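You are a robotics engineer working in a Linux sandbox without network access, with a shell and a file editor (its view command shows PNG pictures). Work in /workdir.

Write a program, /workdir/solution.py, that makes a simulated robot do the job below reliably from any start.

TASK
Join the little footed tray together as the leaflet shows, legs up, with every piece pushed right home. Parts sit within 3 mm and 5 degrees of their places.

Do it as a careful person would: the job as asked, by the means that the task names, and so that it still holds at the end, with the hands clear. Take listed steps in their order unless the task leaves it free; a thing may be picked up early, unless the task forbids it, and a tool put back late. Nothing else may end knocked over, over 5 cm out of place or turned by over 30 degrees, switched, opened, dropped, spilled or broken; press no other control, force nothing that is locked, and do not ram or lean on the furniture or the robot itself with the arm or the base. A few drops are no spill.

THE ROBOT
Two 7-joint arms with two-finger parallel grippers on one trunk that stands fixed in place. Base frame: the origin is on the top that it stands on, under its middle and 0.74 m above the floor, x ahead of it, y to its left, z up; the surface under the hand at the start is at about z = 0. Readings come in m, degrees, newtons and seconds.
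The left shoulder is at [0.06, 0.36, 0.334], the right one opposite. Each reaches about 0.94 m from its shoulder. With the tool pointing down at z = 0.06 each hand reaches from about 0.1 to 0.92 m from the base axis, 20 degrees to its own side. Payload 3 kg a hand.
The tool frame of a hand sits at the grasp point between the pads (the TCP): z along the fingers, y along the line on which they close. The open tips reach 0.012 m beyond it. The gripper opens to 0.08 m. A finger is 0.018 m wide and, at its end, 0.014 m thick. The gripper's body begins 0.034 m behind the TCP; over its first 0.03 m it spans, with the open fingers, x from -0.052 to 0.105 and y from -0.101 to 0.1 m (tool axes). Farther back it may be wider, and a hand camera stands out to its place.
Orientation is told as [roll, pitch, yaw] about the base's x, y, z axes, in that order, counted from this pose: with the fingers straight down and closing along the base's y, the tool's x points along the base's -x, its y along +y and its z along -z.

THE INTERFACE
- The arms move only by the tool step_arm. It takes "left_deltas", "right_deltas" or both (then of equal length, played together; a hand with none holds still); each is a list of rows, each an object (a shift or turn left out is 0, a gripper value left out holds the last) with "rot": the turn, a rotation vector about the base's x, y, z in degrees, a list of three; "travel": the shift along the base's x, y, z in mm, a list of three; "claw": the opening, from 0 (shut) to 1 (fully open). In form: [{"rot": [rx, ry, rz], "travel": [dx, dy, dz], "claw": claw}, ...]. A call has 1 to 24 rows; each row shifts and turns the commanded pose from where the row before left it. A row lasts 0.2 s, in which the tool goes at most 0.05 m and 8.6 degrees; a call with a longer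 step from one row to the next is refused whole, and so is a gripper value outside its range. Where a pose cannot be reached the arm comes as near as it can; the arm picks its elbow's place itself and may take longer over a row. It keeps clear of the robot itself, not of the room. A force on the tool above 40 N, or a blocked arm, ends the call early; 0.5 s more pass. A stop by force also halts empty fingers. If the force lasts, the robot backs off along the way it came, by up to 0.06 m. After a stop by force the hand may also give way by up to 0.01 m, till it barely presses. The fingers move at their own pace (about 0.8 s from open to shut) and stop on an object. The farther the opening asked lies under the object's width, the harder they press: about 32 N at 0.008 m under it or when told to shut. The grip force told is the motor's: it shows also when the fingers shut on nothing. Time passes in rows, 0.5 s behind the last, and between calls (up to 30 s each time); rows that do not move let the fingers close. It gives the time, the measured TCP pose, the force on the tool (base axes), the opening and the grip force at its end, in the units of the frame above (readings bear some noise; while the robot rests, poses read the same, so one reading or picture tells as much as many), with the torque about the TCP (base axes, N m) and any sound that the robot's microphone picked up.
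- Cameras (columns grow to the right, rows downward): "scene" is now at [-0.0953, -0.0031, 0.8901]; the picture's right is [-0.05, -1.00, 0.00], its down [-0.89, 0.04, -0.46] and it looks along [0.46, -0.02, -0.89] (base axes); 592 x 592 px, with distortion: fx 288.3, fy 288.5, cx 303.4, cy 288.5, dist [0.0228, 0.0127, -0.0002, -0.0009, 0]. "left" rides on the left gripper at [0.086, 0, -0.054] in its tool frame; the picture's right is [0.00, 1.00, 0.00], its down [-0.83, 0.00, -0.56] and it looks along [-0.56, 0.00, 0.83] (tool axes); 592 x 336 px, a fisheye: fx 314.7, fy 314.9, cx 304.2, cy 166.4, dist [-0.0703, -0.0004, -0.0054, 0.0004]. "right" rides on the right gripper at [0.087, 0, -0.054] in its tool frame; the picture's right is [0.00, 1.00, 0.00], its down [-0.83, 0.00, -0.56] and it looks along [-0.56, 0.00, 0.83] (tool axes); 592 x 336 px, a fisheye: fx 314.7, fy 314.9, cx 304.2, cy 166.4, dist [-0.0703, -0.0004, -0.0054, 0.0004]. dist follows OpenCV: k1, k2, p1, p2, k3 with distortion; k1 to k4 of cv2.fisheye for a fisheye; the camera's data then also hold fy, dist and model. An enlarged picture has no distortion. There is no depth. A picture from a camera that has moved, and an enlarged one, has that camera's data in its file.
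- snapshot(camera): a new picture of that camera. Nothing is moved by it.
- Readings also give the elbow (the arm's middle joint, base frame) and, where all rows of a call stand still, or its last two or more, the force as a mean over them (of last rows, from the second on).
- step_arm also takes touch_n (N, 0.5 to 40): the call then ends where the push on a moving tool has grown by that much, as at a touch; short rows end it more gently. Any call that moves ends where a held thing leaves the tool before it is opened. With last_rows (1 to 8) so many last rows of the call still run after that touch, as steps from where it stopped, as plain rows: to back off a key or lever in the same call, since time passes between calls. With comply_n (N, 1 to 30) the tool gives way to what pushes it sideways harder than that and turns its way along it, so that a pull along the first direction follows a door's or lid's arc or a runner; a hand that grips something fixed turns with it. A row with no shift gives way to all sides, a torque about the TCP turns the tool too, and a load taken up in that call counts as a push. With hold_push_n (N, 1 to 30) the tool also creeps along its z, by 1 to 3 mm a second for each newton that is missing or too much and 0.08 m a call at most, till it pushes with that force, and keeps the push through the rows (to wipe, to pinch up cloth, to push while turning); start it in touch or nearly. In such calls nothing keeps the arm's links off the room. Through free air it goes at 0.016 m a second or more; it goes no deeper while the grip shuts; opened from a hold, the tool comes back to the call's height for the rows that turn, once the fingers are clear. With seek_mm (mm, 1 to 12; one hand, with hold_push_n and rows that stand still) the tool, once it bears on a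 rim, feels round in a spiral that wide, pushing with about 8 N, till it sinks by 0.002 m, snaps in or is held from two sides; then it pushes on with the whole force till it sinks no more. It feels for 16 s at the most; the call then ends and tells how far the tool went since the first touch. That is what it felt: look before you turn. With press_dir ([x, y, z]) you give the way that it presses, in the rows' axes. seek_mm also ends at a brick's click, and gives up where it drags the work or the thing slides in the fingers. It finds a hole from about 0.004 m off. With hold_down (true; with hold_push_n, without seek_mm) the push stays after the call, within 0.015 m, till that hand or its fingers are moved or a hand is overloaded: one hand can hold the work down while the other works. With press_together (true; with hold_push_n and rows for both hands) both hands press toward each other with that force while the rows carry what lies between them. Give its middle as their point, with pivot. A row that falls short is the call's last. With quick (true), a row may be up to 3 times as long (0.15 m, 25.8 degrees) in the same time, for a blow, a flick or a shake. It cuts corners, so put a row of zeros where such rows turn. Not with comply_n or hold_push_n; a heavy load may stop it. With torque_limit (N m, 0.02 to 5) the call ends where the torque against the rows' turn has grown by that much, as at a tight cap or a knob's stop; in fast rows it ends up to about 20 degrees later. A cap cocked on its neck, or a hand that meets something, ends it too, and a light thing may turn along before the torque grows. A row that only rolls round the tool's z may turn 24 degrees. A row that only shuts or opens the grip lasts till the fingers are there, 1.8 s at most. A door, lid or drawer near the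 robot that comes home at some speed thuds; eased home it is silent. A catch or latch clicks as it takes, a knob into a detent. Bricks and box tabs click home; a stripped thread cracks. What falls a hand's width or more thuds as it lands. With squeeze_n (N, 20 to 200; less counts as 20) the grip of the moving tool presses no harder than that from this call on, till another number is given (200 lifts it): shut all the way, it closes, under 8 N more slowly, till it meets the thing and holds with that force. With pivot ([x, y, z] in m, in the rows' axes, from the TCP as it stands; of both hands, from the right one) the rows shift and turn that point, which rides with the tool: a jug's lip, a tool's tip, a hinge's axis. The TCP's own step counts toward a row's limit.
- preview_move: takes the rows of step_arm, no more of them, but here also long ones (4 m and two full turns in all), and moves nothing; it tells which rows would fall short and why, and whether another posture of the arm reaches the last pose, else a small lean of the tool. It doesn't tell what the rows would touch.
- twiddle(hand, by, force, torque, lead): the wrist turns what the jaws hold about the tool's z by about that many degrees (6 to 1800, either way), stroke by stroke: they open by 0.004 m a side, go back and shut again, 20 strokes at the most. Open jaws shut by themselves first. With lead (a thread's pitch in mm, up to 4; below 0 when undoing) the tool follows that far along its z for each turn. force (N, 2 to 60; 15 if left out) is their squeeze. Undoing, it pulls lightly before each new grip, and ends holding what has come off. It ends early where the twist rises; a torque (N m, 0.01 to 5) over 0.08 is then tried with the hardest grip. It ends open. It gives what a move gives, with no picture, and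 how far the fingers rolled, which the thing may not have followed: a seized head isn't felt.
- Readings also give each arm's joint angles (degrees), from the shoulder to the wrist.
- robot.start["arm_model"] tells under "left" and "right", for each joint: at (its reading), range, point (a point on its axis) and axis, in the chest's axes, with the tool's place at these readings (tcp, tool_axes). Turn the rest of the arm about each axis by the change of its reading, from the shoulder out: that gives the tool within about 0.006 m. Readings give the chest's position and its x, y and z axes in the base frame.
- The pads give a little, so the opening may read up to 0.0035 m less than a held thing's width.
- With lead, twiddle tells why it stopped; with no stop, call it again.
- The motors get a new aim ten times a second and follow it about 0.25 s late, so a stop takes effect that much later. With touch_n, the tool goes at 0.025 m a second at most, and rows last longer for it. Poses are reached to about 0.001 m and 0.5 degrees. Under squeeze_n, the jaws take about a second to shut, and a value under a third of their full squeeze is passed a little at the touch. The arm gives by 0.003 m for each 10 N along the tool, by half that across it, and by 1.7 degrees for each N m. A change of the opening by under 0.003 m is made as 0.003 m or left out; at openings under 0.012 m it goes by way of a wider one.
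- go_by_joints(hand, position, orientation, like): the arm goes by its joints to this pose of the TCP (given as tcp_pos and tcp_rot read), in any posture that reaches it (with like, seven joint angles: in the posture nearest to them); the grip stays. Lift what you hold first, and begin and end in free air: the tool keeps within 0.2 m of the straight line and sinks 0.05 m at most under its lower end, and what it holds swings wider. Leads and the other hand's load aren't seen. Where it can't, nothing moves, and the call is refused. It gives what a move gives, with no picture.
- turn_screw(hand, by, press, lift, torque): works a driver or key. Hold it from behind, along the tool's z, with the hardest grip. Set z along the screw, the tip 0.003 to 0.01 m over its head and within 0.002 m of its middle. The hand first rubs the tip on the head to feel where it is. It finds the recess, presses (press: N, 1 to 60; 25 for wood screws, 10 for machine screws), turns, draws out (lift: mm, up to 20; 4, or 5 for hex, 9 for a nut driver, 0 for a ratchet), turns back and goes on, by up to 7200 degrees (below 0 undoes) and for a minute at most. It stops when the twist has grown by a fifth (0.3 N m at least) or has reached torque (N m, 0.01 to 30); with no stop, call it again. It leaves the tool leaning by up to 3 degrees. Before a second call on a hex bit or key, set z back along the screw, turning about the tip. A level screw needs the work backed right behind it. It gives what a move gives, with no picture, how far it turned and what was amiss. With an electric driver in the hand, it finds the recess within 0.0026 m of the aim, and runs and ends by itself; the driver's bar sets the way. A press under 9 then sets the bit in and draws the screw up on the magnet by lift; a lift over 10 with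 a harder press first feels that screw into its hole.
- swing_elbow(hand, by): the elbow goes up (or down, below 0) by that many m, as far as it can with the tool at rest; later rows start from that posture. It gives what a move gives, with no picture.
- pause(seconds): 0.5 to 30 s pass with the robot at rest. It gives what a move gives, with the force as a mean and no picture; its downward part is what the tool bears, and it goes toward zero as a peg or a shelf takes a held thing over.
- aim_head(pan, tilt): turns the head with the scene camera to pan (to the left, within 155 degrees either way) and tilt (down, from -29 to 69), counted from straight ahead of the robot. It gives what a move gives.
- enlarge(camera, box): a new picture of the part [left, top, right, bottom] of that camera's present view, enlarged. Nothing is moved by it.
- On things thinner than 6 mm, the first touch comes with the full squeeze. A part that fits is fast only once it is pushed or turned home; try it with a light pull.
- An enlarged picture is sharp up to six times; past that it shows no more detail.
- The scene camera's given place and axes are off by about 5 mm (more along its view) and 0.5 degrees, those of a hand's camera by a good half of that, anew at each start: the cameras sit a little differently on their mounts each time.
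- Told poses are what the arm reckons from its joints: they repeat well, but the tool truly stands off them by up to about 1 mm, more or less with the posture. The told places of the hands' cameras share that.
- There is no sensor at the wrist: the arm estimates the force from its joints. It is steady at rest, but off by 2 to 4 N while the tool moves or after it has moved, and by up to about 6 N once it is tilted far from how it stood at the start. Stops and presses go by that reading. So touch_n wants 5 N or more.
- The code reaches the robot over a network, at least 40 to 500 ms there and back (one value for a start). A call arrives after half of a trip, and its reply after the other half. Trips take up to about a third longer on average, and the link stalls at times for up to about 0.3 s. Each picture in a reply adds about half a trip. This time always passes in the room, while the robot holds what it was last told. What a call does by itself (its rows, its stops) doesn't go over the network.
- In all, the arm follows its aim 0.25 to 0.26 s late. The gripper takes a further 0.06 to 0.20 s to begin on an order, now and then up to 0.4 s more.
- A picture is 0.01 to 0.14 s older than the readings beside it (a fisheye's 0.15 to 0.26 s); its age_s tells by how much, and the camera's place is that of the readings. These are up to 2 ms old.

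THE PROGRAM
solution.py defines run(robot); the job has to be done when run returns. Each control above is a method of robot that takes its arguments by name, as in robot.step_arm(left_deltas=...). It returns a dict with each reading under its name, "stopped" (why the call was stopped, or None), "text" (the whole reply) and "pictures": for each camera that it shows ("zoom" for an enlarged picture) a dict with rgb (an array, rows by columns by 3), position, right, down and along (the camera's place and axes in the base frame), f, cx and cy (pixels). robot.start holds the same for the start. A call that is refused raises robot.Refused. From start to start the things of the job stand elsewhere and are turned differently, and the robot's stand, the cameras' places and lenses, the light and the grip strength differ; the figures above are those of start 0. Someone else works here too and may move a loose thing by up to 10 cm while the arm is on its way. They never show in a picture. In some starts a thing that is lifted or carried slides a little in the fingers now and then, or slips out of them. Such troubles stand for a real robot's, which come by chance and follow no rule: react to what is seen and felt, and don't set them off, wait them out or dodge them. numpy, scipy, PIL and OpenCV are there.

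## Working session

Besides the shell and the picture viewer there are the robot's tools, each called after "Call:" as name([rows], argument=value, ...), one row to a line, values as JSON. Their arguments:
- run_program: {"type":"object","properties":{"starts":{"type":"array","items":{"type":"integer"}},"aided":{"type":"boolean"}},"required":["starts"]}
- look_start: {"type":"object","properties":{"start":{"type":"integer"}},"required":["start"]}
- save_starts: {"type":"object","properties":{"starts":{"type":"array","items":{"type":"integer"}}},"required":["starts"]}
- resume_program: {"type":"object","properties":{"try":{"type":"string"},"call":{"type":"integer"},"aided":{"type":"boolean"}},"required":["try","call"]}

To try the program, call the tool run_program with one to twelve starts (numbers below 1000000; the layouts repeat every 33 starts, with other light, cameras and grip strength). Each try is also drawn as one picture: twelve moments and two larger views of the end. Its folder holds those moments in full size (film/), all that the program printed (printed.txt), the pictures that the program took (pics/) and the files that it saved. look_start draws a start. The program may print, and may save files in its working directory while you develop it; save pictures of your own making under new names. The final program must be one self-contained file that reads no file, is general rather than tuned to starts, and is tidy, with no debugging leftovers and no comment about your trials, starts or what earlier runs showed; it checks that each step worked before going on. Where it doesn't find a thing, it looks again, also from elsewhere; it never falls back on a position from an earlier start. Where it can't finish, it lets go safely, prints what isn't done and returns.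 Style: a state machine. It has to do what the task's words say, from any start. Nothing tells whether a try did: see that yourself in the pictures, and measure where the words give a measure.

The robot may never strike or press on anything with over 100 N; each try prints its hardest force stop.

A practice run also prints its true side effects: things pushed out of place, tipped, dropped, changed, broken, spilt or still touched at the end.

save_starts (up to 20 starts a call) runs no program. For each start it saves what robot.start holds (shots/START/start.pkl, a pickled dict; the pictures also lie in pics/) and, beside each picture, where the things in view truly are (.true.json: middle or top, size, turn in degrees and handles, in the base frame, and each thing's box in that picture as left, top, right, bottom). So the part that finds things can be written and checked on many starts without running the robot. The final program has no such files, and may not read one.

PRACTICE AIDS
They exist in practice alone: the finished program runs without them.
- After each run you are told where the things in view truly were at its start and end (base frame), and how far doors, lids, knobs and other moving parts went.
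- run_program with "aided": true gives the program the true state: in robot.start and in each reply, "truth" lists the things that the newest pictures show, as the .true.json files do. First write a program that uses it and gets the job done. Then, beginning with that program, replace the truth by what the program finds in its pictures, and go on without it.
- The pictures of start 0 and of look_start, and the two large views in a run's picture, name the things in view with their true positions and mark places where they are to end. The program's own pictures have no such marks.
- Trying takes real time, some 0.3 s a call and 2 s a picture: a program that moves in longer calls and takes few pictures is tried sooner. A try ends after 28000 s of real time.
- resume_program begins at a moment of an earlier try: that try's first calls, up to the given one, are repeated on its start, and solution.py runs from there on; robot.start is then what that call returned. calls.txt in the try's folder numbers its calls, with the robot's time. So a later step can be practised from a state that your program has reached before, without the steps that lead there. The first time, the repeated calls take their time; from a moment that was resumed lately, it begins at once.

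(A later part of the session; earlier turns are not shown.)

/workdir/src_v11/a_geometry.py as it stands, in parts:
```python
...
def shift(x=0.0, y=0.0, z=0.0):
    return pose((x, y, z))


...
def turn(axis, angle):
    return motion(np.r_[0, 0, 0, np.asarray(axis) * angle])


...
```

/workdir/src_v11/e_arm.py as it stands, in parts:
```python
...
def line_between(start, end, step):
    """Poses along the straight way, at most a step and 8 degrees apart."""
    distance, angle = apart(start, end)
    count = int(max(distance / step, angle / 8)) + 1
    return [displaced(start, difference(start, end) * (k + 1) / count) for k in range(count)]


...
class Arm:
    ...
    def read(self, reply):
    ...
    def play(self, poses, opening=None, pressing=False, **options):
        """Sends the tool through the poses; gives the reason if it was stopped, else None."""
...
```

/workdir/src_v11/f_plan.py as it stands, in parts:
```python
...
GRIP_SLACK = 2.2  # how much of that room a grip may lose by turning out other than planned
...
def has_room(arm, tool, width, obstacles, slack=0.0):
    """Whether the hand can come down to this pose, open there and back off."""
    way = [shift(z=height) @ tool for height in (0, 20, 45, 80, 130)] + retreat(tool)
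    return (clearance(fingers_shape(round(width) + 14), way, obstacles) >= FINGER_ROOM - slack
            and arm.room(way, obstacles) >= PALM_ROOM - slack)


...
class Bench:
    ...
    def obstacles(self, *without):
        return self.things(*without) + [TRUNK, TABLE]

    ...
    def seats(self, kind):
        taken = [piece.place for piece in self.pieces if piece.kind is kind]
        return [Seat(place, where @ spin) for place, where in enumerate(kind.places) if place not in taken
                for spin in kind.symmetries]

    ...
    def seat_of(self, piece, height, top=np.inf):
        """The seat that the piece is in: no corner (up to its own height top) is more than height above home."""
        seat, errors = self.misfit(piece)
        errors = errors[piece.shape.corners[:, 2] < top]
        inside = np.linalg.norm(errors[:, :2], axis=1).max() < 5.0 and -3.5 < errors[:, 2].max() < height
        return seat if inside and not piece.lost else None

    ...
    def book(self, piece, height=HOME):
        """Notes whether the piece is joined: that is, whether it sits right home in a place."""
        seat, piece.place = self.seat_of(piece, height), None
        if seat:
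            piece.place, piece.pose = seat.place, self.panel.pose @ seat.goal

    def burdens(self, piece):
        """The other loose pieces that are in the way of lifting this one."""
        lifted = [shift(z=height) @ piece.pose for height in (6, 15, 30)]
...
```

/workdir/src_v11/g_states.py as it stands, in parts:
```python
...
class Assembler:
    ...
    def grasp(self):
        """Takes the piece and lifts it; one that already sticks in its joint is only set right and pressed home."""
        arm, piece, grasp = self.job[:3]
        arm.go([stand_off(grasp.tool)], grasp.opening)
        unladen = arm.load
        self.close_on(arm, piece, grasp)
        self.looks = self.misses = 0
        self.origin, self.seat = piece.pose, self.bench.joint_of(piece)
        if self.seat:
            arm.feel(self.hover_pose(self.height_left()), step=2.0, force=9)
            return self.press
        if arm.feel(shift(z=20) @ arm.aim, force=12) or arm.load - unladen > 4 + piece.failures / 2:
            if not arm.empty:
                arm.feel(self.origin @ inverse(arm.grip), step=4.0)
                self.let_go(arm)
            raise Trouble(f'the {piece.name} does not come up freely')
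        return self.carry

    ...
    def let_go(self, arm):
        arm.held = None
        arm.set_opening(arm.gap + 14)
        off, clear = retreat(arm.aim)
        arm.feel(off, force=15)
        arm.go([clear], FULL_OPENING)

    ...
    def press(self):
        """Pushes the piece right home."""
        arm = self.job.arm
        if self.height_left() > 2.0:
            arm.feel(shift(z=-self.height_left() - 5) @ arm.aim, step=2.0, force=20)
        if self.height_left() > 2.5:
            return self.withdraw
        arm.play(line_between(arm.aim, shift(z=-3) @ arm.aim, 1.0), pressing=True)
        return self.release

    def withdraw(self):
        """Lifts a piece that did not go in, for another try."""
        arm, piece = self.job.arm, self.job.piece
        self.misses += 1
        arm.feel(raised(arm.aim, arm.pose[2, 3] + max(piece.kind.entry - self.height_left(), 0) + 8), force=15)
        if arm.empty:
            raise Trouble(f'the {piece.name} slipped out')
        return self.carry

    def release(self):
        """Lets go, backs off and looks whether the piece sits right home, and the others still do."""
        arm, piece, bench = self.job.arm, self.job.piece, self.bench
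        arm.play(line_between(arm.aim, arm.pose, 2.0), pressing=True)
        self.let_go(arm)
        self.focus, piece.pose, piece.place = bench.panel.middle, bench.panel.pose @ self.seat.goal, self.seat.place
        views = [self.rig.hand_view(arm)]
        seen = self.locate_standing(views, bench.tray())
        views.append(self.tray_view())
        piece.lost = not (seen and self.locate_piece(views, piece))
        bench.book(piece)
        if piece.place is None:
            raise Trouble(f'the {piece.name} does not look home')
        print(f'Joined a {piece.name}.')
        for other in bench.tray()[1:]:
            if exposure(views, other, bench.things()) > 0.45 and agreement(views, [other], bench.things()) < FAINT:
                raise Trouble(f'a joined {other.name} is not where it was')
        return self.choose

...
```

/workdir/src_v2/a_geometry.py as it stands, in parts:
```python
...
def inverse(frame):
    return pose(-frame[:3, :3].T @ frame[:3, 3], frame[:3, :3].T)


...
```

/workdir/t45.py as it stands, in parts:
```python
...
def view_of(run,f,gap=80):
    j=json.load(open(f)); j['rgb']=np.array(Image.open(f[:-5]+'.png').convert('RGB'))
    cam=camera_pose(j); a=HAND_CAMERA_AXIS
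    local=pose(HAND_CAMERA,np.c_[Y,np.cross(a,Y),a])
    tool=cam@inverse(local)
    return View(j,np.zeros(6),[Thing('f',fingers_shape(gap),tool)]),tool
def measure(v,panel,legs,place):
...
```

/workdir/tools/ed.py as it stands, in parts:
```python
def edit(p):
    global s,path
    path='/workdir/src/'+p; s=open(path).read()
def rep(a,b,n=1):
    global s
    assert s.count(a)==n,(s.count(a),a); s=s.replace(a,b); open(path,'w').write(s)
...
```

```bash
cd /workdir && cat > t47.py <<'EOF'
exec(open('/workdir/t45.py').read().split("if __name__")[0])
run='054_start119'; panel=shift(522.5,-58.5,0)@turn(Z,14)
fs=sorted(glob.glob(f'/workdir/runs/{run}/pics/*_zoom.json'),key=lambda f:int(os.path.basename(f).split('_')[0]))
for n,f in enumerate(fs):
    sx,sy=((1,-1),(1,1),(-1,1),(-1,-1))[n%4]
    place=int(np.argmin([np.linalg.norm(w[:2,3]-[103*sx,70*sy]) for w in LEG.places]))
    v,tool=view_of(run,f)
    r=measure(v,panel,[0,1,2,3],place)
    print(n,(sx,sy),'out x %+.2f y %+.2f yaw %+.1f apron %+.2f q %.2f'%r)
EOF
time python3 t47.py; cat runs/054_start119/printed.txt | head -40
```

```text
0 (1, -1) out x +0.18 y -0.17 yaw +0.0 apron -0.10 q 0.79
1 (1, 1) out x -0.21 y -0.03 yaw -0.0 apron -0.31 q 0.76
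2 (-1, 1) out x -0.17 y +0.04 yaw +0.2 apron -0.39 q 0.78
3 (-1, -1) out x -0.31 y -0.03 yaw +0.1 apron -0.58 q 0.75
4 (1, -1) out x +0.02 y -0.22 yaw -0.3 apron +0.07 q 0.69
5 (1, 1) out x +0.06 y +0.25 yaw +0.3 apron -0.26 q 0.69
6 (-1, 1) out x +0.23 y +0.35 yaw +0.3 apron -0.28 q 0.59
7 (-1, -1) out x +0.00 y -0.32 yaw -0.1 apron -0.21 q 0.60
8 (1, -1) out x +0.25 y -0.29 yaw -0.0 apron -0.04 q 0.79
9 (1, 1) out x +0.00 y -0.02 yaw +0.1 apron -0.34 q 0.76
10 (-1, 1) out x -0.02 y +0.12 yaw +0.1 apron -0.15 q 0.77
11 (-1, -1) out x -0.06 y +0.00 yaw +0.1 apron -0.27 q 0.77
12 (1, -1) out x +0.25 y -0.11 yaw -0.2 apron -0.05 q 0.69
13 (1, 1) out x +0.08 y +0.22 yaw +0.2 apron -0.14 q 0.67
14 (-1, 1) out x +0.11 y +0.09 yaw +0.2 apron -0.25 q 0.60
15 (-1, -1) out x +0.11 y -0.27 yaw -0.2 apron -0.39 q 0.61
16 (1, -1) out x +0.23 y -0.36 yaw -0.1 apron -0.05 q 0.79
17 (1, 1) out x +0.03 y -0.13 yaw +0.0 apron -0.42 q 0.76
18 (-1, 1) out x -0.19 y -0.01 yaw +0.2 apron -0.43 q 0.78
19 (-1, -1) out x -0.04 y +0.06 yaw +0.3 apron -0.46 q 0.77
0 2.3 bias 0.8 tilt [-0.   2.3 -0. ] F [ 1.2 -1.3 -0.2]
1 2.3 bias -0.8 tilt [-0.2  1.9 -0. ] F [ 2.  -0.9  0.2]
2 2.3 bias -0.8 tilt [-0.  -1.9  0. ] F [-2.7  1.4  2.3]
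3 2.3 bias -0.8 tilt [-0.1 -1.8  0. ] F [-4.  -0.7  0.9]
4 2.3 bias -0.8 tilt [-0.2  2.2 -0.1] F [ 0.2 -4.   0.9]
5 2.3 bias 0.8 tilt [-0.1  2.4  0. ] F [-1.8 -1.6  2.2]
6 2.3 bias -0.8 tilt [-0.1 -1.7 -0. ] F [-1.8 -2.6  5.4]
7 2.3 bias -0.8 tilt [-0.1 -1.5 -0. ] F [-1.7 -2.4  6. ]
8 3.0 bias -0.8 tilt [-0.4  3.  -0. ] F [ 1.  -2.6  4.1]
9 3.0 bias 0.8 tilt [-0.4  3.2 -0. ] F [-2.5 -3.6  5.6]
10 3.0 bias 0.8 tilt [-0.4 -2.3  0. ] F [-1.5 -4.8 11. ]
11 3.0 bias 0.8 tilt [-0.4 -2.2  0. ] F [-3.1 -2.4 10.8]
12 3.0 bias 0.8 tilt [-0.2  3.  -0.1] F [-0.1 -3.2  5.9]
13 3.0 bias -0.8 tilt [-0.2  2.9  0. ] F [-3.  -4.5  9.1]
14 3.0 bias 0.8 tilt [-0.3 -2.3  0.2] F [-3.8 -3.  11.3]
15 3.0 bias -0.8 tilt [-0.5 -2.2 -0. ] F [-1.5 -4.  11.4]
16 0 bias 0.8 tilt [-0.2  0.5 -0. ] F [-7.  -3.3 12.8]
17 0 bias -0.8 tilt [-0.3  0.5 -0. ] F [-5.6 -2.5 10.9]
18 0 bias -0.8 tilt [-0.4  0.2 -0. ] F [-5.1 -5.  15.3]
19 0 bias 0.8 tilt [-0.3  0.4 -0. ] F [-3.9 -3.6 15.3]
done 422s
real	0m3.635s
user	0m6.445s
sys	0m0.130s
```

```bash
cd /workdir && cat src/b_kinds.py; cat src/e_arm.py
```

```text
# A hold: the axis that the fingers close along, the point between them, the width there, and a
# cost. Long pieces are best held off their middle, so that the hand's camera sees their near end.
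Hold = namedtuple('Hold', 'axis point width cost')


class Kind:
    """One sort of piece: its shape, its places on the panel and how it may be held."""

    def __init__(self, name, shape, places, symmetries, holds, entry, shelf=(), long_axis=X):
        self.name, self.shape, self.places, self.symmetries = name, shape, places, symmetries
        self.holds = holds
        self.entry = entry  # how far above its place it first meets the joint
        self.bite = 0.62 * entry  # from this height down, the joint guides it
        self.shelf = shelf  # where such pieces are laid out on a board
        self.long_axis = long_axis
        self.footed = all(spin[2, 2] > 0 for spin in symmetries)  # it stands on a tongue or a tenon


def row_of_holds(axis, height, width, offsets):
    return [Hold(axis, np.array([side * x, 0, height]), width, 0.15 * rank + (x > 60))
            for rank, x in enumerate(offsets) for side in (-1, 1)]


def apron_holds(length, offsets):
    return row_of_holds(Y, 24.0, 8, offsets) + row_of_holds(Z, 16.5, 33, [0.2 * length])


def bar_holds(width, height, offsets):
    return row_of_holds(Y, height / 2, width, offsets) + row_of_holds(Z, height / 2, height, offsets)


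HALF_TURNS = [np.eye(4), turn(Z, 180)]
QUARTER_TURNS = [turn(Z, angle) for angle in (0, 90, 180, 270)]
CROSSWISE = turn(Z, 90)


def either_way_up(height):
    return HALF_TURNS + [spin @ shift(z=height) @ turn(X, 180) for spin in HALF_TURNS]


LONG_APRON = Kind('long apron', apron_shape(182.7), [shift(0, y, 12) for y in (-70, 70)], HALF_TURNS,
                  apron_holds(183, (14, 36, 72)), 8, [shift(0, -55, 8)])
SHORT_APRON = Kind('short apron', apron_shape(116.7), [shift(x, 0, 12) @ CROSSWISE for x in (-103, 103)],
                   HALF_TURNS, apron_holds(117, (2, 24, 36)), 8, [shift(0, -112, 8)])
LEG = Kind('leg', leg_shape(), [shift(x, y, 12) for x in (-103, 103) for y in (-70, 70)], QUARTER_TURNS,
           [Hold(axis, np.array([0, 0, z]), width, cost) for axis in (X, Y)
            for z, width, cost in ((95.0, 16, 0), (80.0, 16, 0.3), (40.0, 22, 0.5))],
           8, [shift(x, -2, 10) for x in (-100, 100)], long_axis=Z)
STRETCHER = Kind('stretcher', bar_shape(237.6, 26.7, 10.5, 17, 103), [shift(0, y, 75.6) for y in (-70, 70)],
                 either_way_up(10.5), bar_holds(26.7, 10.5, (40, 50, 60, 2, 85, 107)), 57, [shift(0, 55, 16.4)])
RUNNER = Kind('foot runner', bar_shape(189.6, 21.9, 13.8, 10.6, 70),
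              [shift(x, 0, 120.3) @ CROSSWISE for x in (-103, 103)],
              either_way_up(13.8), bar_holds(21.9, 13.8, (4, 18, 32, 46, 82)), 13)
LEAFLET_ORDER = (LONG_APRON, SHORT_APRON, LEG, STRETCHER, RUNNER)
RUNNER_REST = shift(0, 116, 16)  # a runner may have rolled off it
LOADED_BOARD = merged([Thing('board', BOARD, np.eye(4))]
                      + [Thing(kind.name, kind.shape, where) for kind in LEAFLET_ORDER for where in kind.shelf])


class Piece(Thing):
    def __init__(self, kind, where, lost=False):
        super().__init__(kind.name, kind.shape, where)
        self.kind, self.lost = kind, lost
        self.place = None  # its number among the kind's places, once it is joined
        self.failures = 0


# ---------------------------------------------------------------------------------------------
# The robot's own body
# ---------------------------------------------------------------------------------------------

FULL_OPENING = 80.0
FINGER_TIP = 12.0
TOOL_DOWN = pose(axes=np.diag([-1.0, 1.0, -1.0]))
HAND_CAMERA = np.array([86.0, 0.0, -54.0])
HAND_CAMERA_AXIS = np.array([-0.563, 0.0, 0.827])

PALM = Shape([block(46, 202, -105, -34, tone=VAGUE), block(64, 64, -110, -88, tone=VAGUE),
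              block(90, 90, -200, -106, tone=VAGUE), block(66, 160, -146, -106, 55, tone=VAGUE),
              block(36, 28, -81, -43, 93, tone=VAGUE), block(62, 16, -98, -63, 53, tone=VAGUE),
              block(32, 36, -79, -40, -38, tone=VAGUE)])
WRIST_CENTRE = np.array([88.0, 0.0, -207.0])
WRIST = Shape([block(200, 160, -290, -145, 55, tone=VAGUE), block(55, 130, -330, -190, 177, tone=VAGUE),
               block(55, 130, -380, -240, 232, tone=VAGUE)])  # its x points to the shoulder
UPPER_ARM, FOREARM = 327.0, 393.0
ELBOW = Shape([block(380, 180, -90, 90, tone=VAGUE)])  # of an arm that is stretched along x, with some spare
LOWER_ARM = Shape([block(260, 260, 0, FOREARM + 90, tone=VAGUE)])  # from the wrist to the elbow, with its bulges


@lru_cache(maxsize=None)
def fingers_shape(gap):
    return Shape([block(18, thickness, top, bottom, 0, side * (gap + thickness) / 2, PLAIN)
                  for thickness, top, bottom in ((14, -12, FINGER_TIP), (21, -22, -12), (27, -34, -22))
                  for side in (-1, 1)])


@lru_cache(maxsize=None)
def pad_shapes(gap):
    """The parts of the two pads that have to lie on a piece for a sure hold."""
    return [Shape([block(10, 2, -12, FINGER_TIP - 4.5, 0, side * gap / 2)]) for side in (-1, 1)]


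TABLE = Thing('table', Shape([block(4000, 4000, -100, 0, tone=PLAIN)]), np.eye(4))
ARM_BASES = [(60, -360), (60, 360)]
TRUNK = Thing('trunk', Shape([block(130, 130, 0, 420, tone=VAGUE)]
                             + [block(230, 190, 0, 140, x - 40, y, VAGUE) for x, y in ARM_BASES]
                             + [block(150, 150, 140, 420, x, y, VAGUE) for x, y in ARM_BASES]), np.eye(4))


# ---------------------------------------------------------------------------------------------
# The arms and cameras
# ---------------------------------------------------------------------------------------------

MAX_ROWS = 24
FAST, CARRY, GUARDED = 42.0, 30.0, 12.0  # mm for each row
PARK_HEIGHT = 420.0
UPRIGHT_JOINTS = [-17, 0, 128, 0, 70, 0]  # all but the first, at that height with the elbow upright
MAX_SWIVEL = 40.0
STICTION = np.array([0.55, 0.55, 0.55, 0.35, 0.35, 0.35])  # how far a free tool may rest off its aim


class Trouble(Exception):
    """A step did not work out."""


def lean(tools):
    """How far the tools point away from straight down."""
    return np.degrees(np.arccos(np.clip(-tools[..., 2, 2], -1, 1)))


def limb(start, end, thickness):
    length = np.linalg.norm(end - start)
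    return Thing('arm', Shape([block(thickness, thickness, -50, length + 50, tone=VAGUE)]),
                 shift(*start) @ swing(Z, end - start))


def line_between(start, end, step):
    """Poses along the straight way, at most a step and 8 degrees apart."""
    distance, angle = apart(start, end)
    count = int(max(distance / step, angle / 8)) + 1
    return [displaced(start, difference(start, end) * (k + 1) / count) for k in range(count)]


def rows_through(start, poses):
    steps = [difference(first, second) for first, second in zip([start] + poses, poses)]
    return [{'travel': step[:3].tolist(), 'rot': step[3:].tolist()} for step in steps]


class Arm:
    def __init__(self, rig, side):
        start = rig.robot.start
        self.rig, self.side, self.sign = rig, side, 1 if side == 'left' else -1
        self.shoulder = np.add(start['chest position'], start['arm_model'][side]['point'][0]) * 1000
        self.mount_error = np.zeros(6)
        self.held = self.hold = self.grip = None  # the piece in the fingers, how, and its pose in the tool frame
        self.read(start)
        self.aim = self.pose
        self.camera = (inverse(self.pose) @ camera_pose(start['pictures'][side]))[:3, 3]
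        self.home = self.perch(58 * self.sign)

    def read(self, reply):
        axes = Rotation.from_euler('xyz', reply[f'{self.side}_tcp_rot'], degrees=True).as_matrix()
        self.pose = pose(np.array(reply[f'{self.side}_tcp_pos']) * 1000, axes) @ TOOL_DOWN
        self.elbow = np.array(reply[f'{self.side}_elbow']) * 1000
        self.gap = reply[f'{self.side}_finger_gap'] * 1000
        self.load = -reply[f'{self.side}_force'][2]
        self.swivel = abs(reply[f'{self.side}_joint angles'][2])  # of the elbow, out of its upright plane
        if self.held:
            self.held.pose = self.pose @ self.grip

    def note_grip(self):
        self.grip = inverse(self.pose) @ self.held.pose

    @property
    def empty(self):
        return self.gap < 4.0

    @property
    def askew(self):
        """Whether the held piece is wedged between the fingers by its edges."""
        return self.gap > self.hold.width + 1.0

    @property
    def parked(self):
        return (apart(self.pose, self.home) < 5).all()

    # What the arm can reach, and the room it takes.

    def wrist_frames(self, tools):
        """The tool frames turned about their z so that x points to the shoulder."""
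        frames = np.array(tools)
        frames[..., :3, 1] = unit(np.cross(frames[..., :3, 2], self.shoulder - frames[..., :3, 3]))
        frames[..., :3, 0] = np.cross(frames[..., :3, 1], frames[..., :3, 2])
        return frames

    def strain(self, tools):
        """0 for a comfortable tool pose; about 1 where the arm comes to its limits."""
        tools = np.asarray(tools)
        wrists = self.wrist_frames(tools)
        stretch = np.linalg.norm((wrists @ np.r_[WRIST_CENTRE, 1])[..., :3] - self.shoulder, axis=-1)
        cosine, sine = ((tools[..., :3, 0] * wrists[..., :3, axis]).sum(-1) for axis in (0, 1))
        twist = wrapped(45 * self.sign - heading((cosine, sine)))
        to_own = np.linalg.norm(tools[..., :2, 3] - self.shoulder[:2], axis=-1)
        to_other = np.linalg.norm((tools @ np.r_[-120 * Z, 1])[..., :2] - self.shoulder[:2] * (1, -1), axis=-1)
        excess = [(stretch - 600) / 105, (340 - stretch) / 120, (255 - stretch) / 22, (380 - to_own) / 170,
                  (215 - to_other) / 25, (np.abs(twist) - 120) / 38, np.abs(twist) / 450, lean(tools) / 100]
        return (np.maximum(excess, 0) ** 2).sum(0)

    def elbow_frames(self, wrists, up=Z):
        """Frames at the elbow, if that sticks out toward up, for a list of the wrist's frames."""
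        spans = (wrists @ np.r_[WRIST_CENTRE, 1])[:, :3] - self.shoulder
        lengths, along = np.linalg.norm(spans, axis=1, keepdims=True), unit(spans)
        ahead = np.clip((UPPER_ARM ** 2 - FOREARM ** 2 + lengths ** 2) / (2 * lengths), -UPPER_ARM, UPPER_ARM)
        elbows = ahead * along + np.sqrt(UPPER_ARM ** 2 - ahead ** 2) * np.cross(unit(np.cross(along, up)), along)
        return [shift(*self.shoulder + elbow) @ turn(Z, heading(span)) for elbow, span in zip(elbows, spans)]

    def forearm_frames(self, wrists):
        """Frames at the wrist whose z points to the elbow, if that lies over as far as the tool does."""
        centres = (wrists @ np.r_[WRIST_CENTRE, 1])[:, :3]
        return [shift(*centre) @ swing(Z, elbow[:3, 3] - centre)
                for centre, elbow in zip(centres, self.elbow_frames(wrists, -wrists[:, :3, 2]))]

    def room(self, tools, things):
        """The least room around the hand and the arm at the tool poses; the arm minds the trunk itself."""
        foreign, wrists = [thing for thing in things if thing is not TRUNK], self.wrist_frames(tools)
        tall = [thing for thing in foreign if thing.shape is LEAFLET]
        return min(clearance(PALM, tools, things), clearance(WRIST, wrists, foreign),
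                   clearance(ELBOW, self.elbow_frames(wrists), tall),
                   clearance(LOWER_ARM, self.forearm_frames(wrists[lean(wrists) > 62]), tall))

    def fingers(self):
        return Thing('fingers', fingers_shape(round(self.gap)), self.pose)

    def body(self):
        wrist = self.wrist_frames(self.pose)
        return [self.fingers(), Thing('palm', PALM, self.pose), Thing('wrist', WRIST, wrist),
                limb(self.shoulder, self.elbow, 140),
                limb(self.elbow, transform(wrist, WRIST_CENTRE), 130)]

    # Ways. Long ones go round the shoulder, which keeps the last joint within its range.

    def polar(self, tool):
        """Radius, bearing and height of the tool, its lean (two numbers) and its twist."""
        offset = tool[:3, 3] - self.shoulder
        local = turn(Z, -heading(offset)) @ tool @ TOOL_DOWN
        tilt = swing(Z, local[:3, 2])
        twist = wrapped(heading(tilt[:3, :3].T @ local[:3, 0]), -45 * self.sign)
        return np.r_[np.linalg.norm(offset[:2]), heading(offset), tool[2, 3], difference(np.eye(4), tilt)[3:5], twist]

    def from_polar(self, values):
        radius, bearing, height, lean_x, lean_y, twist = values
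        return (shift(*self.shoulder[:2]) @ turn(Z, bearing) @ shift(radius, 0, height)
                @ motion(np.array([0, 0, 0, lean_x, lean_y, 0])) @ turn(Z, twist) @ TOOL_DOWN)

    def perch(self, bearing):
        """A comfortable pose high above everything."""
        return self.from_polar([430, bearing, PARK_HEIGHT, 0, 0, 0])

    def way(self, start, stops, step):
        poses = []
        for end in stops:
            if (apart(start, end) < (170, 15)).all():
                poses += line_between(start, end, step)
            else:
                first, last = self.polar(start), self.polar(end)
                change = last - first
                length = np.linalg.norm([change[0], np.radians(change[1]) * max(first[0], last[0]), change[2]])
                angle = abs(change[1] + change[5]) + np.linalg.norm(change[3:5])
                for share in np.linspace(0, 1, int(max(length / step, angle / 7.8)) + 2)[1:]:
                    poses += line_between(poses[-1] if poses else start, self.from_polar(first + change * share), 49)
            start = end
        return poses

    def reaches(self, stops):
        """Asks the robot whether the arm can go through these poses from where it stands."""
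        ways = [self.way(start, [end], FAST) for start, end in zip([self.aim] + stops, stops)]
        stride = max(5, sum(map(len, ways)) // (MAX_ROWS - len(stops)) + 1)
        poses = [tool for way in ways for tool in way[::-stride][::-1]]
        try:
            reply = self.rig.robot.preview_move(**{f'{self.side}_deltas': rows_through(self.aim, poses)})
        except self.rig.robot.Refused:
            return False
        return 'fall short' not in reply['text']

    # Moving.

    def play(self, poses, opening=None, pressing=False, **options):
        """Sends the tool through the poses; gives the reason if it was stopped, else None."""
        for first in range(0, len(poses), MAX_ROWS):
            part, start = poses[first:first + MAX_ROWS], self.aim
            rows = rows_through(start, part)
            if opening is not None:
                rows[0]['claw'] = float(np.clip(opening / FULL_OPENING, 0, 1))
            stopped = self.rig.call('step_arm', **{f'{self.side}_deltas': rows}, **options)['stopped']
            self.aim = part[-1]
            if not stopped and (apart(self.pose, self.aim) > (12, 6)).any():
                stopped = 'it fell short'
            if stopped:
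                self.aim = min(line_between(start, part[-1], 0.2), key=lambda p: apart(p, self.pose).sum())
            if stopped or not pressing:
                self.aim = displaced(self.pose, np.clip(difference(self.pose, self.aim), -STICTION, STICTION))
            if stopped:
                return stopped
        return None

    def go(self, stops, opening=None, step=None):
        """A move through free air that ends at rest."""
        for _ in range(2):
            poses = self.way(self.aim, stops, step or (CARRY if self.held else FAST))
            stopped = self.play(poses + poses[-1:] * 2, opening)
            if stopped:
                raise Trouble(f'the {self.side} arm was stopped: {stopped}')
            if (apart(self.pose, stops[-1]) < (2.0, 1.2)).all():
                return
            stops = stops[-1:]
        raise Trouble(f'the {self.side} arm fell short')

    def feel(self, goal, step=GUARDED, force=8.0, opening=None):
        """A slow straight move that ends at a touch; tells whether it was stopped."""
        return self.play(line_between(self.aim, goal, step), opening, touch_n=force) is not None

    def set_opening(self, opening):
        """Moves the fingers alone; tells whether that was stopped."""
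        return self.play([self.aim] * 2, opening) is not None

    def straighten(self, perch):
        """Takes the arm to a perch by its joints, with the elbow upright; over many moves that wanders aside."""
        angles = Rotation.from_matrix((perch @ TOOL_DOWN)[:3, :3]).as_euler('xyz', degrees=True)
        self.rig.call('go_by_joints', hand=self.side, position=(perch[:3, 3] / 1000).tolist(),
                      orientation=angles.tolist(), like=[-self.sign * float(self.polar(perch)[1])] + UPRIGHT_JOINTS)
        self.aim = self.pose


class Rig:
    """The robot's controls, with both arms' readings kept up to date."""

    def __init__(self, robot):
        self.robot = robot
        self.arms = [Arm(self, side) for side in ('left', 'right')]
        self.scene_error = np.zeros(6)
        self.thuds = 0
        self.lenses = dict(robot.start['pictures'])
        self.scene_pose = camera_pose(self.lenses['scene'])

    def call(self, control, **arguments):
        try:
            reply = getattr(self.robot, control)(**arguments)
        except self.robot.Refused as refusal:
            raise Trouble(f'{control} was refused: {refusal}') from refusal
        if 'left_tcp_pos' in reply:
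            for arm in self.arms:
                arm.read(reply)
        self.thuds += 'thud' in reply['text']
        return reply

    def other(self, arm):
        return self.arms[arm is self.arms[0]]

    def picture(self, camera, box=None):
        if box is None:
            return self.call('snapshot', camera=camera)['pictures'][camera]
        return self.call('enlarge', camera=camera, box=[int(n) for n in box])['pictures']['zoom']

    def hand_view(self, arm):
        """The enlarged middle of a hand camera's picture, once the arm is at rest."""
        height, width = self.lenses[arm.side]['rgb'].shape[:2]
        box = [(width - height) / 2, 0, (width + height) / 2, height]
        self.call('pause', seconds=0.5)
        view = View(self.picture(arm.side, box), arm.mount_error, [arm.fingers(), TRUNK] + self.other(arm).body())
        view.told[:3, 3] = transform(arm.pose, arm.camera)  # keeps the camera rigid with the tool's reading
        return view

    def scene_view(self, point=None, radius=200.0):
        """The scene camera's whole picture, or the part around a point."""
        box, lens = None, self.lenses['scene']
        if point is not None:
            local, size = transform(inverse(self.scene_pose), point), lens['rgb'].shape[0]
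            half = np.clip(lens['f'] * radius / local[2], size / 12, size / 2)
            middle = np.clip(local[:2] / local[2] * lens['f'] + (lens['cx'], lens['cy']), half, size - half)
            box = np.r_[middle - half, middle + half]
        return View(self.picture('scene', box), self.scene_error,
                    [TRUNK] + [part for arm in self.arms for part in arm.body()])
```

```bash
cd /workdir && cat tools/ed.py && cat build.sh && cat > /tmp/e1.py <<'EOF'
exec(open('/workdir/tools/ed.py').read())
edit('f_plan.py')
rep('''        seat, piece.place = self.seat_of(piece, height), None
        if seat:
            piece.place, piece.pose = seat.place, self.panel.pose @ seat.goal
''','''        seat, piece.place = self.seat_of(piece, height), None
        if seat and all(free.place != seat.place for free in self.seats(piece.kind)):
            piece.lost = True  # it was mistaken for its twin
        elif seat:
            piece.place, piece.pose = seat.place, self.panel.pose @ seat.goal
''',1)
edit('g_states.py')
rep('''        arm.play(line_between(arm.aim, shift(z=-3) @ arm.aim, 1.0), pressing=True)
        return self.release
''','''        arm.play(line_between(arm.aim, shift(z=-3) @ arm.aim, 1.0), pressing=True)
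        arm.play(line_between(arm.aim, arm.pose, 2.0), pressing=True)
        return self.centre if self.job.piece.kind is LEG else self.release

    def centre(self):
        """Leans a leg outward a little: let go like that, it rights itself in the middle of its mortise."""
        arm, spot = self.job.arm, self.seat.goal[:3, 3]
        pivot = self.bench.panel.pose @ shift(*spot + 36 * Z)
        leaning = shift(z=0.5) @ pivot @ turn(Y, 3 * np.sign(spot[0])) @ inverse(pivot) @ arm.aim
        if has_room(arm, leaning, arm.gap, self.bench.obstacles(arm.held), GRIP_SLACK):
            arm.play(line_between(arm.aim, leaning, 1.2) + [leaning], pressing=True)
        return self.release
''',1)
rep('''        arm.play(line_between(arm.aim, arm.pose, 2.0), pressing=True)
        self.let_go(arm)
        self.focus, piece.pose, piece.place''','''        self.let_go(arm)
        self.focus, piece.pose, piece.place''',1)
EOF
python3 /tmp/e1.py; diff -r src src_v11; cat src/z_dev.py | head -120
```

```text
def edit(p):
    global s,path
    path='/workdir/src/'+p; s=open(path).read()
def rep(a,b,n=1):
    global s
    assert s.count(a)==n,(s.count(a),a); s=s.replace(a,b); open(path,'w').write(s)
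def between(a,b,new):
    global s
    i=s.index(a); j=s.index(b,i); s=s[:i]+new+s[j:]; open(path,'w').write(s)
#!/bin/bash
# build.sh [dev|final] [extra.py]
cd /workdir
if [ "$1" = final ]; then cat src/[a-y]_*.py > solution.py; else cat src/[a-y]_*.py src/z_dev.py $2 > solution.py; fi
python -c "import solution" && wc -l solution.py
diff -r src/f_plan.py src_v11/f_plan.py
249,251c249
<         if seat and all(free.place != seat.place for free in self.seats(piece.kind)):
<             piece.lost = True  # it was mistaken for its twin
<         elif seat:
---
>         if seat:
diff -r src/g_states.py src_v11/g_states.py
387,396d386
<         arm.play(line_between(arm.aim, arm.pose, 2.0), pressing=True)
<         return self.centre if self.job.piece.kind is LEG else self.release
< 
<     def centre(self):
<         """Leans a leg outward a little: let go like that, it rights itself in the middle of its mortise."""
<         arm, spot = self.job.arm, self.seat.goal[:3, 3]
<         pivot = self.bench.panel.pose @ shift(*spot + 36 * Z)
<         leaning = shift(z=0.5) @ pivot @ turn(Y, 3 * np.sign(spot[0])) @ inverse(pivot) @ arm.aim
<         if has_room(arm, leaning, arm.gap, self.bench.obstacles(arm.held), GRIP_SLACK):
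<             arm.play(line_between(arm.aim, leaning, 1.2) + [leaning], pressing=True)
410a401
>         arm.play(line_between(arm.aim, arm.pose, 2.0), pressing=True)


# ======== development hooks (not part of the final program) ========
import pickle, time, traceback, builtins
np.set_printoptions(precision=1, suppress=True, linewidth=200)
LOG = dict(pics=[], events=[])
DEV = {}
def _d(T):
    return '%s %s' % (T[:3, 3].round(1), Rotation.from_matrix(T[:3, :3]).as_euler('xyz', degrees=True).round(1))
def _world(A):
    b = A.bench
    return [(t.name, t.pose.copy(), getattr(t, 'place', None), getattr(t, 'lost', False), t.shape is LOADED_BOARD) for t in [b.panel, b.leaflet] + b.boards + b.pieces if t]
def _wrap(obj, name, after):
    f = getattr(obj, name)
    def g(*a, **k):
        r = f(*a, **k); after(r, *a, **k); return r
    setattr(obj, name, g)
def _hooks(A):
    rig = A.rig; G = globals(); n = [0]
    def pic(p, camera, box=None):
        LOG['pics'].append(dict(camera=camera, box=box, picture=p, state=DEV.get('state'), world=_world(A), mounts=[a.mount_error.copy() for a in rig.arms] + [rig.scene_error.copy()],
            arms=[(a.pose, a.gap, a.elbow, a.held and A.bench.pieces.index(a.held), a.grip) for a in rig.arms], truth=DEV.get('truth')))
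        print('   pic', len(LOG['pics']) - 1, camera)
    _wrap(rig, 'picture', pic)
    def call(r, control, **k):
        n[0] += 1
        if r.get('truth'): DEV['truth'] = r['truth']
        if 'clock' in r: DEV['clock'] = r['clock']
        if control == 'step_arm':
            a = rig.arms['right_deltas' in k]
            known = ('clock', 'left_', 'right_', 'chest', 'head')
            extra = [l for l in r['text'].split('\n') if l and not l.startswith(known) and 'joints allow a turn' not in l]
            if 'touch_n' in k or extra or DEV.get('state') in ('insert', 'grasp', 'drag'):
                print('    %s %s F%s gap %.1f j%s %s' % (a.side[0], _d(a.pose @ TOOL_DOWN), np.array(r[a.side + '_force']), a.gap, np.array(r[a.side + '_joint angles'])[:3].round().astype(int), ' | '.join(extra)[:170]))
            if DEV.get('state') == 'insert' and a.held: print('      off', difference(A.bench.panel.pose @ A.seat.goal, a.held.pose).round(2).tolist(), 'view', round(heading(a.pose[:3, :3] @ HAND_CAMERA_AXIS)))
            for l in extra:
                if 'leant' in l or 'heard' in l: DEV['notes'].append('%.0f %s' % (r['clock'], l))
        if control == 'go_by_joints': print('    straighten', k['hand'], r[k['hand'] + '_joint angles'], r['stopped'])
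    _wrap(rig, 'call', call)
    for a in rig.arms:
        _wrap(a, 'reaches', lambda r, stops, a=a: r or print('   unreachable', a.side, [a.polar(s).round() for s in stops], a.strain(stops).round(2)))
    _wrap(rig.robot, 'preview_move', lambda r, **k: 'fall short' in r['text'] and print('   preview:', r['text'][:200].replace('\n', ' | '))) if hasattr(rig.robot, 'preview_move') else 0
    tr = G['track']
    def track(views, things, scenery, doubt, frame=None):
        t = things[0]; f = shift(*t.middle) if frame is None else frame; p = t.pose
        q = tr(views, things, scenery, doubt, frame)
        if not DEV.get('hunting'): print('   track', t.name, len(things), 'q %.2f' % q, difference(np.eye(4), inverse(f) @ t.pose @ inverse(p) @ f), 'sd', doubt[0])
        return q
    G['track'] = track
    hu = G['hunt']
    def hunt(views, thing, *a, **k):
        DEV['hunting'] = 1; t0 = time.time(); q = hu(views, thing, *a, **k); DEV['hunting'] = 0
        print('   hunt', thing.name, 'q %.2f' % q, _d(thing.pose @ lengthwise(thing)), '%.1fs' % (time.time() - t0)); return q
    G['hunt'] = hunt
    _wrap(A, 'calibrate', lambda r, *a: print('   mounts', [np.round(m, 2).tolist() for m in [x.mount_error for x in rig.arms] + [rig.scene_error]]))
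    def mis(r, piece):
        if np.abs(r[1]).max() < 15: print('   misfit', piece.name, 'xy %.1f z %.1f..%.1f' % (np.linalg.norm(r[1][:, :2], axis=1).max(), r[1][:, 2].min(), r[1][:, 2].max()))
    _wrap(Bench, 'misfit', lambda r, b, piece: mis(r, piece))
    _wrap(A, 'insert', lambda r: print('   height left %.1f' % A.height_left()))
    for name in STATES:
        def mk(name, f):
            def g(*a):
                DEV['state'] = name; j = A.job
                print('[%s] t=%.0f cpu=%.0f' % (name, DEV.get('clock', 0), time.process_time() - DEV['t0']), ('%s %s cost %.2f open %d place %s' % (j.arm.side, j.piece.name, j.grasp.cost, j.grasp.opening, j.place)) if name in ('approach', 'drag') else '')
                if DEV.get('stop') and DEV['stop'](A, name): return None
                try: return f(*a)
                except (ValueError, IndexError, cv2.error): print(traceback.format_exc()); raise
            return g
        if hasattr(A, name): setattr(A, name, mk(name, getattr(A, name)))
STATES = 'survey calibrate sweep press withdraw step_aside drag search choose approach grasp carry line_up insert release hand_over set_down recover inspect finish find_tray nudge'.split()
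def run(robot):
    DEV.clear(); DEV['notes'] = []; DEV['t0'] = time.process_time(); LOG['pics'].clear()
    out = open('log.txt', 'w'); tail = []
    def pr(*a, **k):
        s = ' '.join(str(x) for x in a); out.write(s + '\n'); out.flush()
        if s.startswith(('Setback', 'Not', 'The tray', 'Traceback')): tail.append(s)
    globals()['print'] = pr
    globals()['MAX_SETBACKS'] = globals().get('_MAX', 6)
    A = Assembler(robot); _hooks(A); globals().get('_setup', lambda A: 0)(A)
    try:
        A.run()
    except Exception:
        pr(traceback.format_exc())
    LOG['world'] = _world(A); LOG['start'] = dict(robot.start)
    pickle.dump(LOG, open('log.pkl', 'wb'))
    builtins.print('\n'.join([t[:90] if t[0] == 'S' else t for t in tail[:4] + tail[4:][-2:]] + DEV['notes'][:3]))
```

```bash
cd /workdir && ./build.sh final && awk 'length>120' solution.py | wc -l && rm -rf src_v12 && cp -r src src_v12 && cp solution.py /tmp/final_e.py
```

```text
2108 solution.py
0
```

Call:
run_program(starts=[129,130])

```text
start 129: the program ran to its end; ended at 1512 s after 701 calls; force stops 1, the hardest at 40 N; side effects: none; picture: runs/055_start129/film.png
truly, at the start (base frame, m): footed tray panel middle [0.58, 0.067, 0.01], turned -168.0 degrees; square leg middle [0.592, -0.121, 0.07], turned 88.0 degrees; square leg middle [0.554, 0.25, 0.07], turned 89.0 degrees; square leg middle [0.584, -0.321, 0.07], turned 88.0 degrees; square leg middle [0.557, 0.45, 0.07], turned 89.0 degrees; long apron middle [0.641, -0.223, 0.028], turned 88.0 degrees; short apron middle [0.698, -0.225, 0.028], turned 88.0 degrees; long stretcher middle [0.531, -0.219, 0.022], turned 88.0 degrees; foot runner middle [0.47, -0.216, 0.023], turned 88.0 degrees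; long apron middle [0.608, 0.35, 0.028], turned 89.0 degrees; short apron middle [0.665, 0.349, 0.028], turned 89.0 degrees; long stretcher middle [0.498, 0.351, 0.022], turned 89.0 degrees; foot runner middle [0.4, 0.313, 0.012], turned 95.0 degrees; first footed tray board middle [0.586, -0.221, 0.009], turned 88.0 degrees; second footed tray board middle [0.553, 0.35, 0.009], turned 89.0 degrees
truly, at the end (base frame, m): footed tray panel middle [0.581, 0.066, 0.01], turned -168.0 degrees; square leg middle [0.495, -0.024, 0.072], turned 102.0 degrees; square leg middle [0.465, 0.112, 0.072], turned 102.0 degrees; square leg middle [0.697, 0.02, 0.072], turned -78.0 degrees; square leg middle [0.667, 0.156, 0.072], turned 102.0 degrees; long apron middle [0.596, -0.002, 0.032], turned 12.0 degrees; short apron middle [0.48, 0.044, 0.032], turned 102.0 degrees; long stretcher middle [0.596, -0.002, 0.081], turned 12.0 degrees; foot runner middle [0.682, 0.088, 0.127], turned 102.0 degrees; long apron middle [0.566, 0.134, 0.032], turned -168.0 degrees; short apron middle [0.682, 0.088, 0.032], turned 102.0 degrees; long stretcher middle [0.566, 0.134, 0.081], turned -168.0 degrees; foot runner middle [0.48, 0.044, 0.127], turned 102.0 degrees
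Joined a long apron.
Setback: the left arm was stopped: stopped in row 2 (left hand): the force on the tool passed its limit at 40 N (the readings are from after the stop); the commanded pose is now the measured one.
Joined a long apron.
Joined a short apron.
Joined a short apron.
Joined a leg.
Setback: the right arm was stopped: stopped in row 9 (right hand): the held thing left the tool; the commanded pose is now the measured one.
Setback: the left arm was stopped: stopped in row 5 (left hand): the held thing left the tool; the commanded pose is now the measured one.
Joined a leg.
Joined a leg.
Setback: the right arm was stopped: stopped in row 14 (right hand): the held thing left the tool; the commanded pose is now the measured one.
Joined a leg.
Joined a stretcher.
Joined a stretcher.
Joined a foot runner.
Joined a foot runner.
The tray is joined.

start 130: the program ran to its end; ended at 841 s after 482 calls; force stops 0; side effects: none; picture: runs/055_start130/film.png
truly, at the start (base frame, m): footed tray panel middle [0.549, 0.024, 0.01], turned 88.0 degrees; square leg middle [0.562, -0.179, 0.07], turned 87.0 degrees; square leg middle [0.562, 0.241, 0.07], turned 94.0 degrees; square leg middle [0.551, -0.378, 0.07], turned 87.0 degrees; square leg middle [0.548, 0.441, 0.07], turned 94.0 degrees; long apron middle [0.609, -0.282, 0.028], turned 87.0 degrees; short apron middle [0.666, -0.285, 0.028], turned 87.0 degrees; long stretcher middle [0.499, -0.276, 0.022], turned 87.0 degrees; foot runner middle [0.387, -0.275, 0.007], turned -98.0 degrees; long apron middle [0.608, 0.345, 0.028], turned 94.0 degrees; short apron middle [0.665, 0.349, 0.028], turned 94.0 degrees; long stretcher middle [0.498, 0.337, 0.022], turned 94.0 degrees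; foot runner middle [0.437, 0.46, 0.016], turned -80.0 degrees; first footed tray board middle [0.554, -0.279, 0.009], turned 87.0 degrees; second footed tray board middle [0.553, 0.341, 0.009], turned 94.0 degrees; footed tray leaflet middle [0.223, 0.01, 0.133], turned 76.0 degrees
truly, at the end (base frame, m): footed tray panel middle [0.55, 0.025, 0.01], turned 88.0 degrees; square leg middle [0.617, -0.08, 0.072], turned 88.0 degrees; square leg middle [0.623, 0.125, 0.072], turned 88.0 degrees; square leg middle [0.477, -0.076, 0.072], turned 88.0 degrees; square leg middle [0.483, 0.129, 0.072], turned 88.0 degrees; long apron middle [0.62, 0.023, 0.032], turned 88.0 degrees; short apron middle [0.547, -0.078, 0.032], turned -2.0 degrees; long stretcher middle [0.62, 0.023, 0.081], turned 88.0 degrees; foot runner middle [0.547, -0.078, 0.127], turned -2.0 degrees; long apron middle [0.48, 0.026, 0.032], turned 88.0 degrees; short apron middle [0.553, 0.127, 0.032], turned 179.0 degrees; long stretcher middle [0.48, 0.026, 0.081], turned 88.0 degrees; foot runner middle [0.553, 0.127, 0.127], turned -2.0 degrees
Joined a long apron.
Joined a long apron.
Joined a short apron.
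Joined a short apron.
Joined a leg.
Joined a leg.
Joined a leg.
Joined a leg.
Joined a stretcher.
Joined a stretcher.
Joined a foot runner.
Joined a foot runner.
The tray is joined.
```

View /workdir/runs/055_start129/film.png

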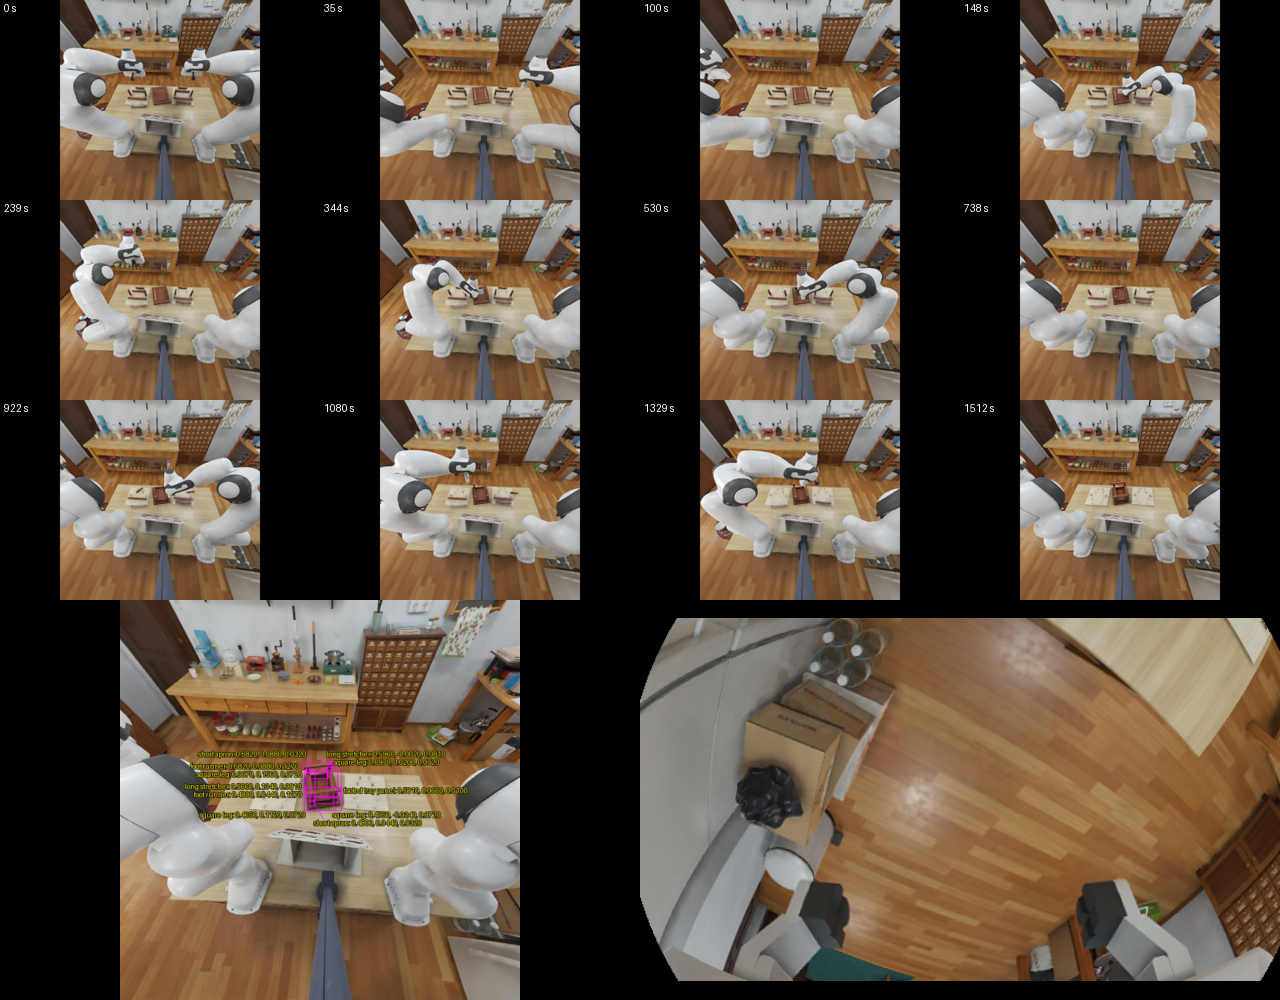

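```bash
cd /workdir; grep -n -i -E "stop|left the tool|thud" runs/055_start129/calls.txt | head -40; head -c 1500 runs/055_start129/calls.txt; ls runs/055_start129 runs/055_start129/film
```

```text
1 4.8 s step_arm
2 10.3 s step_arm
3 10.7 s snapshot
4 13.1 s enlarge
5 15.0 s enlarge
6 17.8 s enlarge
7 20.6 s snapshot
8 21.3 s enlarge
9 22.0 s preview_move
10 27.4 s step_arm
11 28.9 s pause
12 29.3 s enlarge
13 30.0 s preview_move
14 34.5 s step_arm
15 36.0 s pause
16 36.5 s enlarge
17 37.2 s preview_move
18 42.2 s step_arm
19 43.6 s pause
20 44.0 s enlarge
21 44.8 s preview_move
22 50.6 s step_arm
23 53.8 s step_arm
24 56.0 s go_by_joints
25 56.5 s preview_move
26 60.8 s step_arm
27 62.2 s pause
28 62.6 s enlarge
29 63.4 s preview_move
30 68.4 s step_arm
31 69.9 s pause
32 70.3 s enlarge
33 71.0 s preview_move
34 75.6 s step_arm
35 77.1 s pause
36 77.5 s enlarge
37 93.9 s preview_move
38 99.8 s step_arm
39 102.6 s step_arm
40 104.9 s go_by_joints
41 105.4 s preview_move
42 110.6 s step_arm
43 112.1 s pause
44 112.6 s enlarge
45 115.3 s step_arm
46 121.0 s step_arm
47 122.8 s step_arm
48 124.5 s step_arm
49 125.0 s preview_move
50 129.9 s step_arm
51 131.3 s pause
52 131.8 s enlarge
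53 132.6 s enlarge
54 134.6 s step_arm
55 139.5 s step_arm
56 141.5 s step_arm
57 142.6 s step_arm
58 145.0 s step_arm
59 146.7 s step_arm
60 148.1 s step_arm
61 150.1 s step_arm
62 152.4 s step_arm
63 154.2 s step_arm
64 155.8 s pause
65 156.2 s enlarge
66 157.0 s enlarge
67 158.0 s preview_move
68 164.5 s step_arm
69 166.5 s step_arm
70 168.8 s go_by_joints
71 169.3 s preview_move
72 175.2 s step_arm
73 176.8 s step_arm
74 178.2 s pause
75 178.7 s enlarge
76 179.4 s preview_move
77 184.0 sruns/055_start129:
calls.txt
film
film.png
pics
printed.txt
solution.py

runs/055_start129/film:
00_0s.png
01_35s.png
02_100s.png
03_148s.png
04_239s.png
05_344s.png
06_530s.png
07_738s.png
08_922s.png
09_1080s.png
10_1329s.png
11_1512s.png
```

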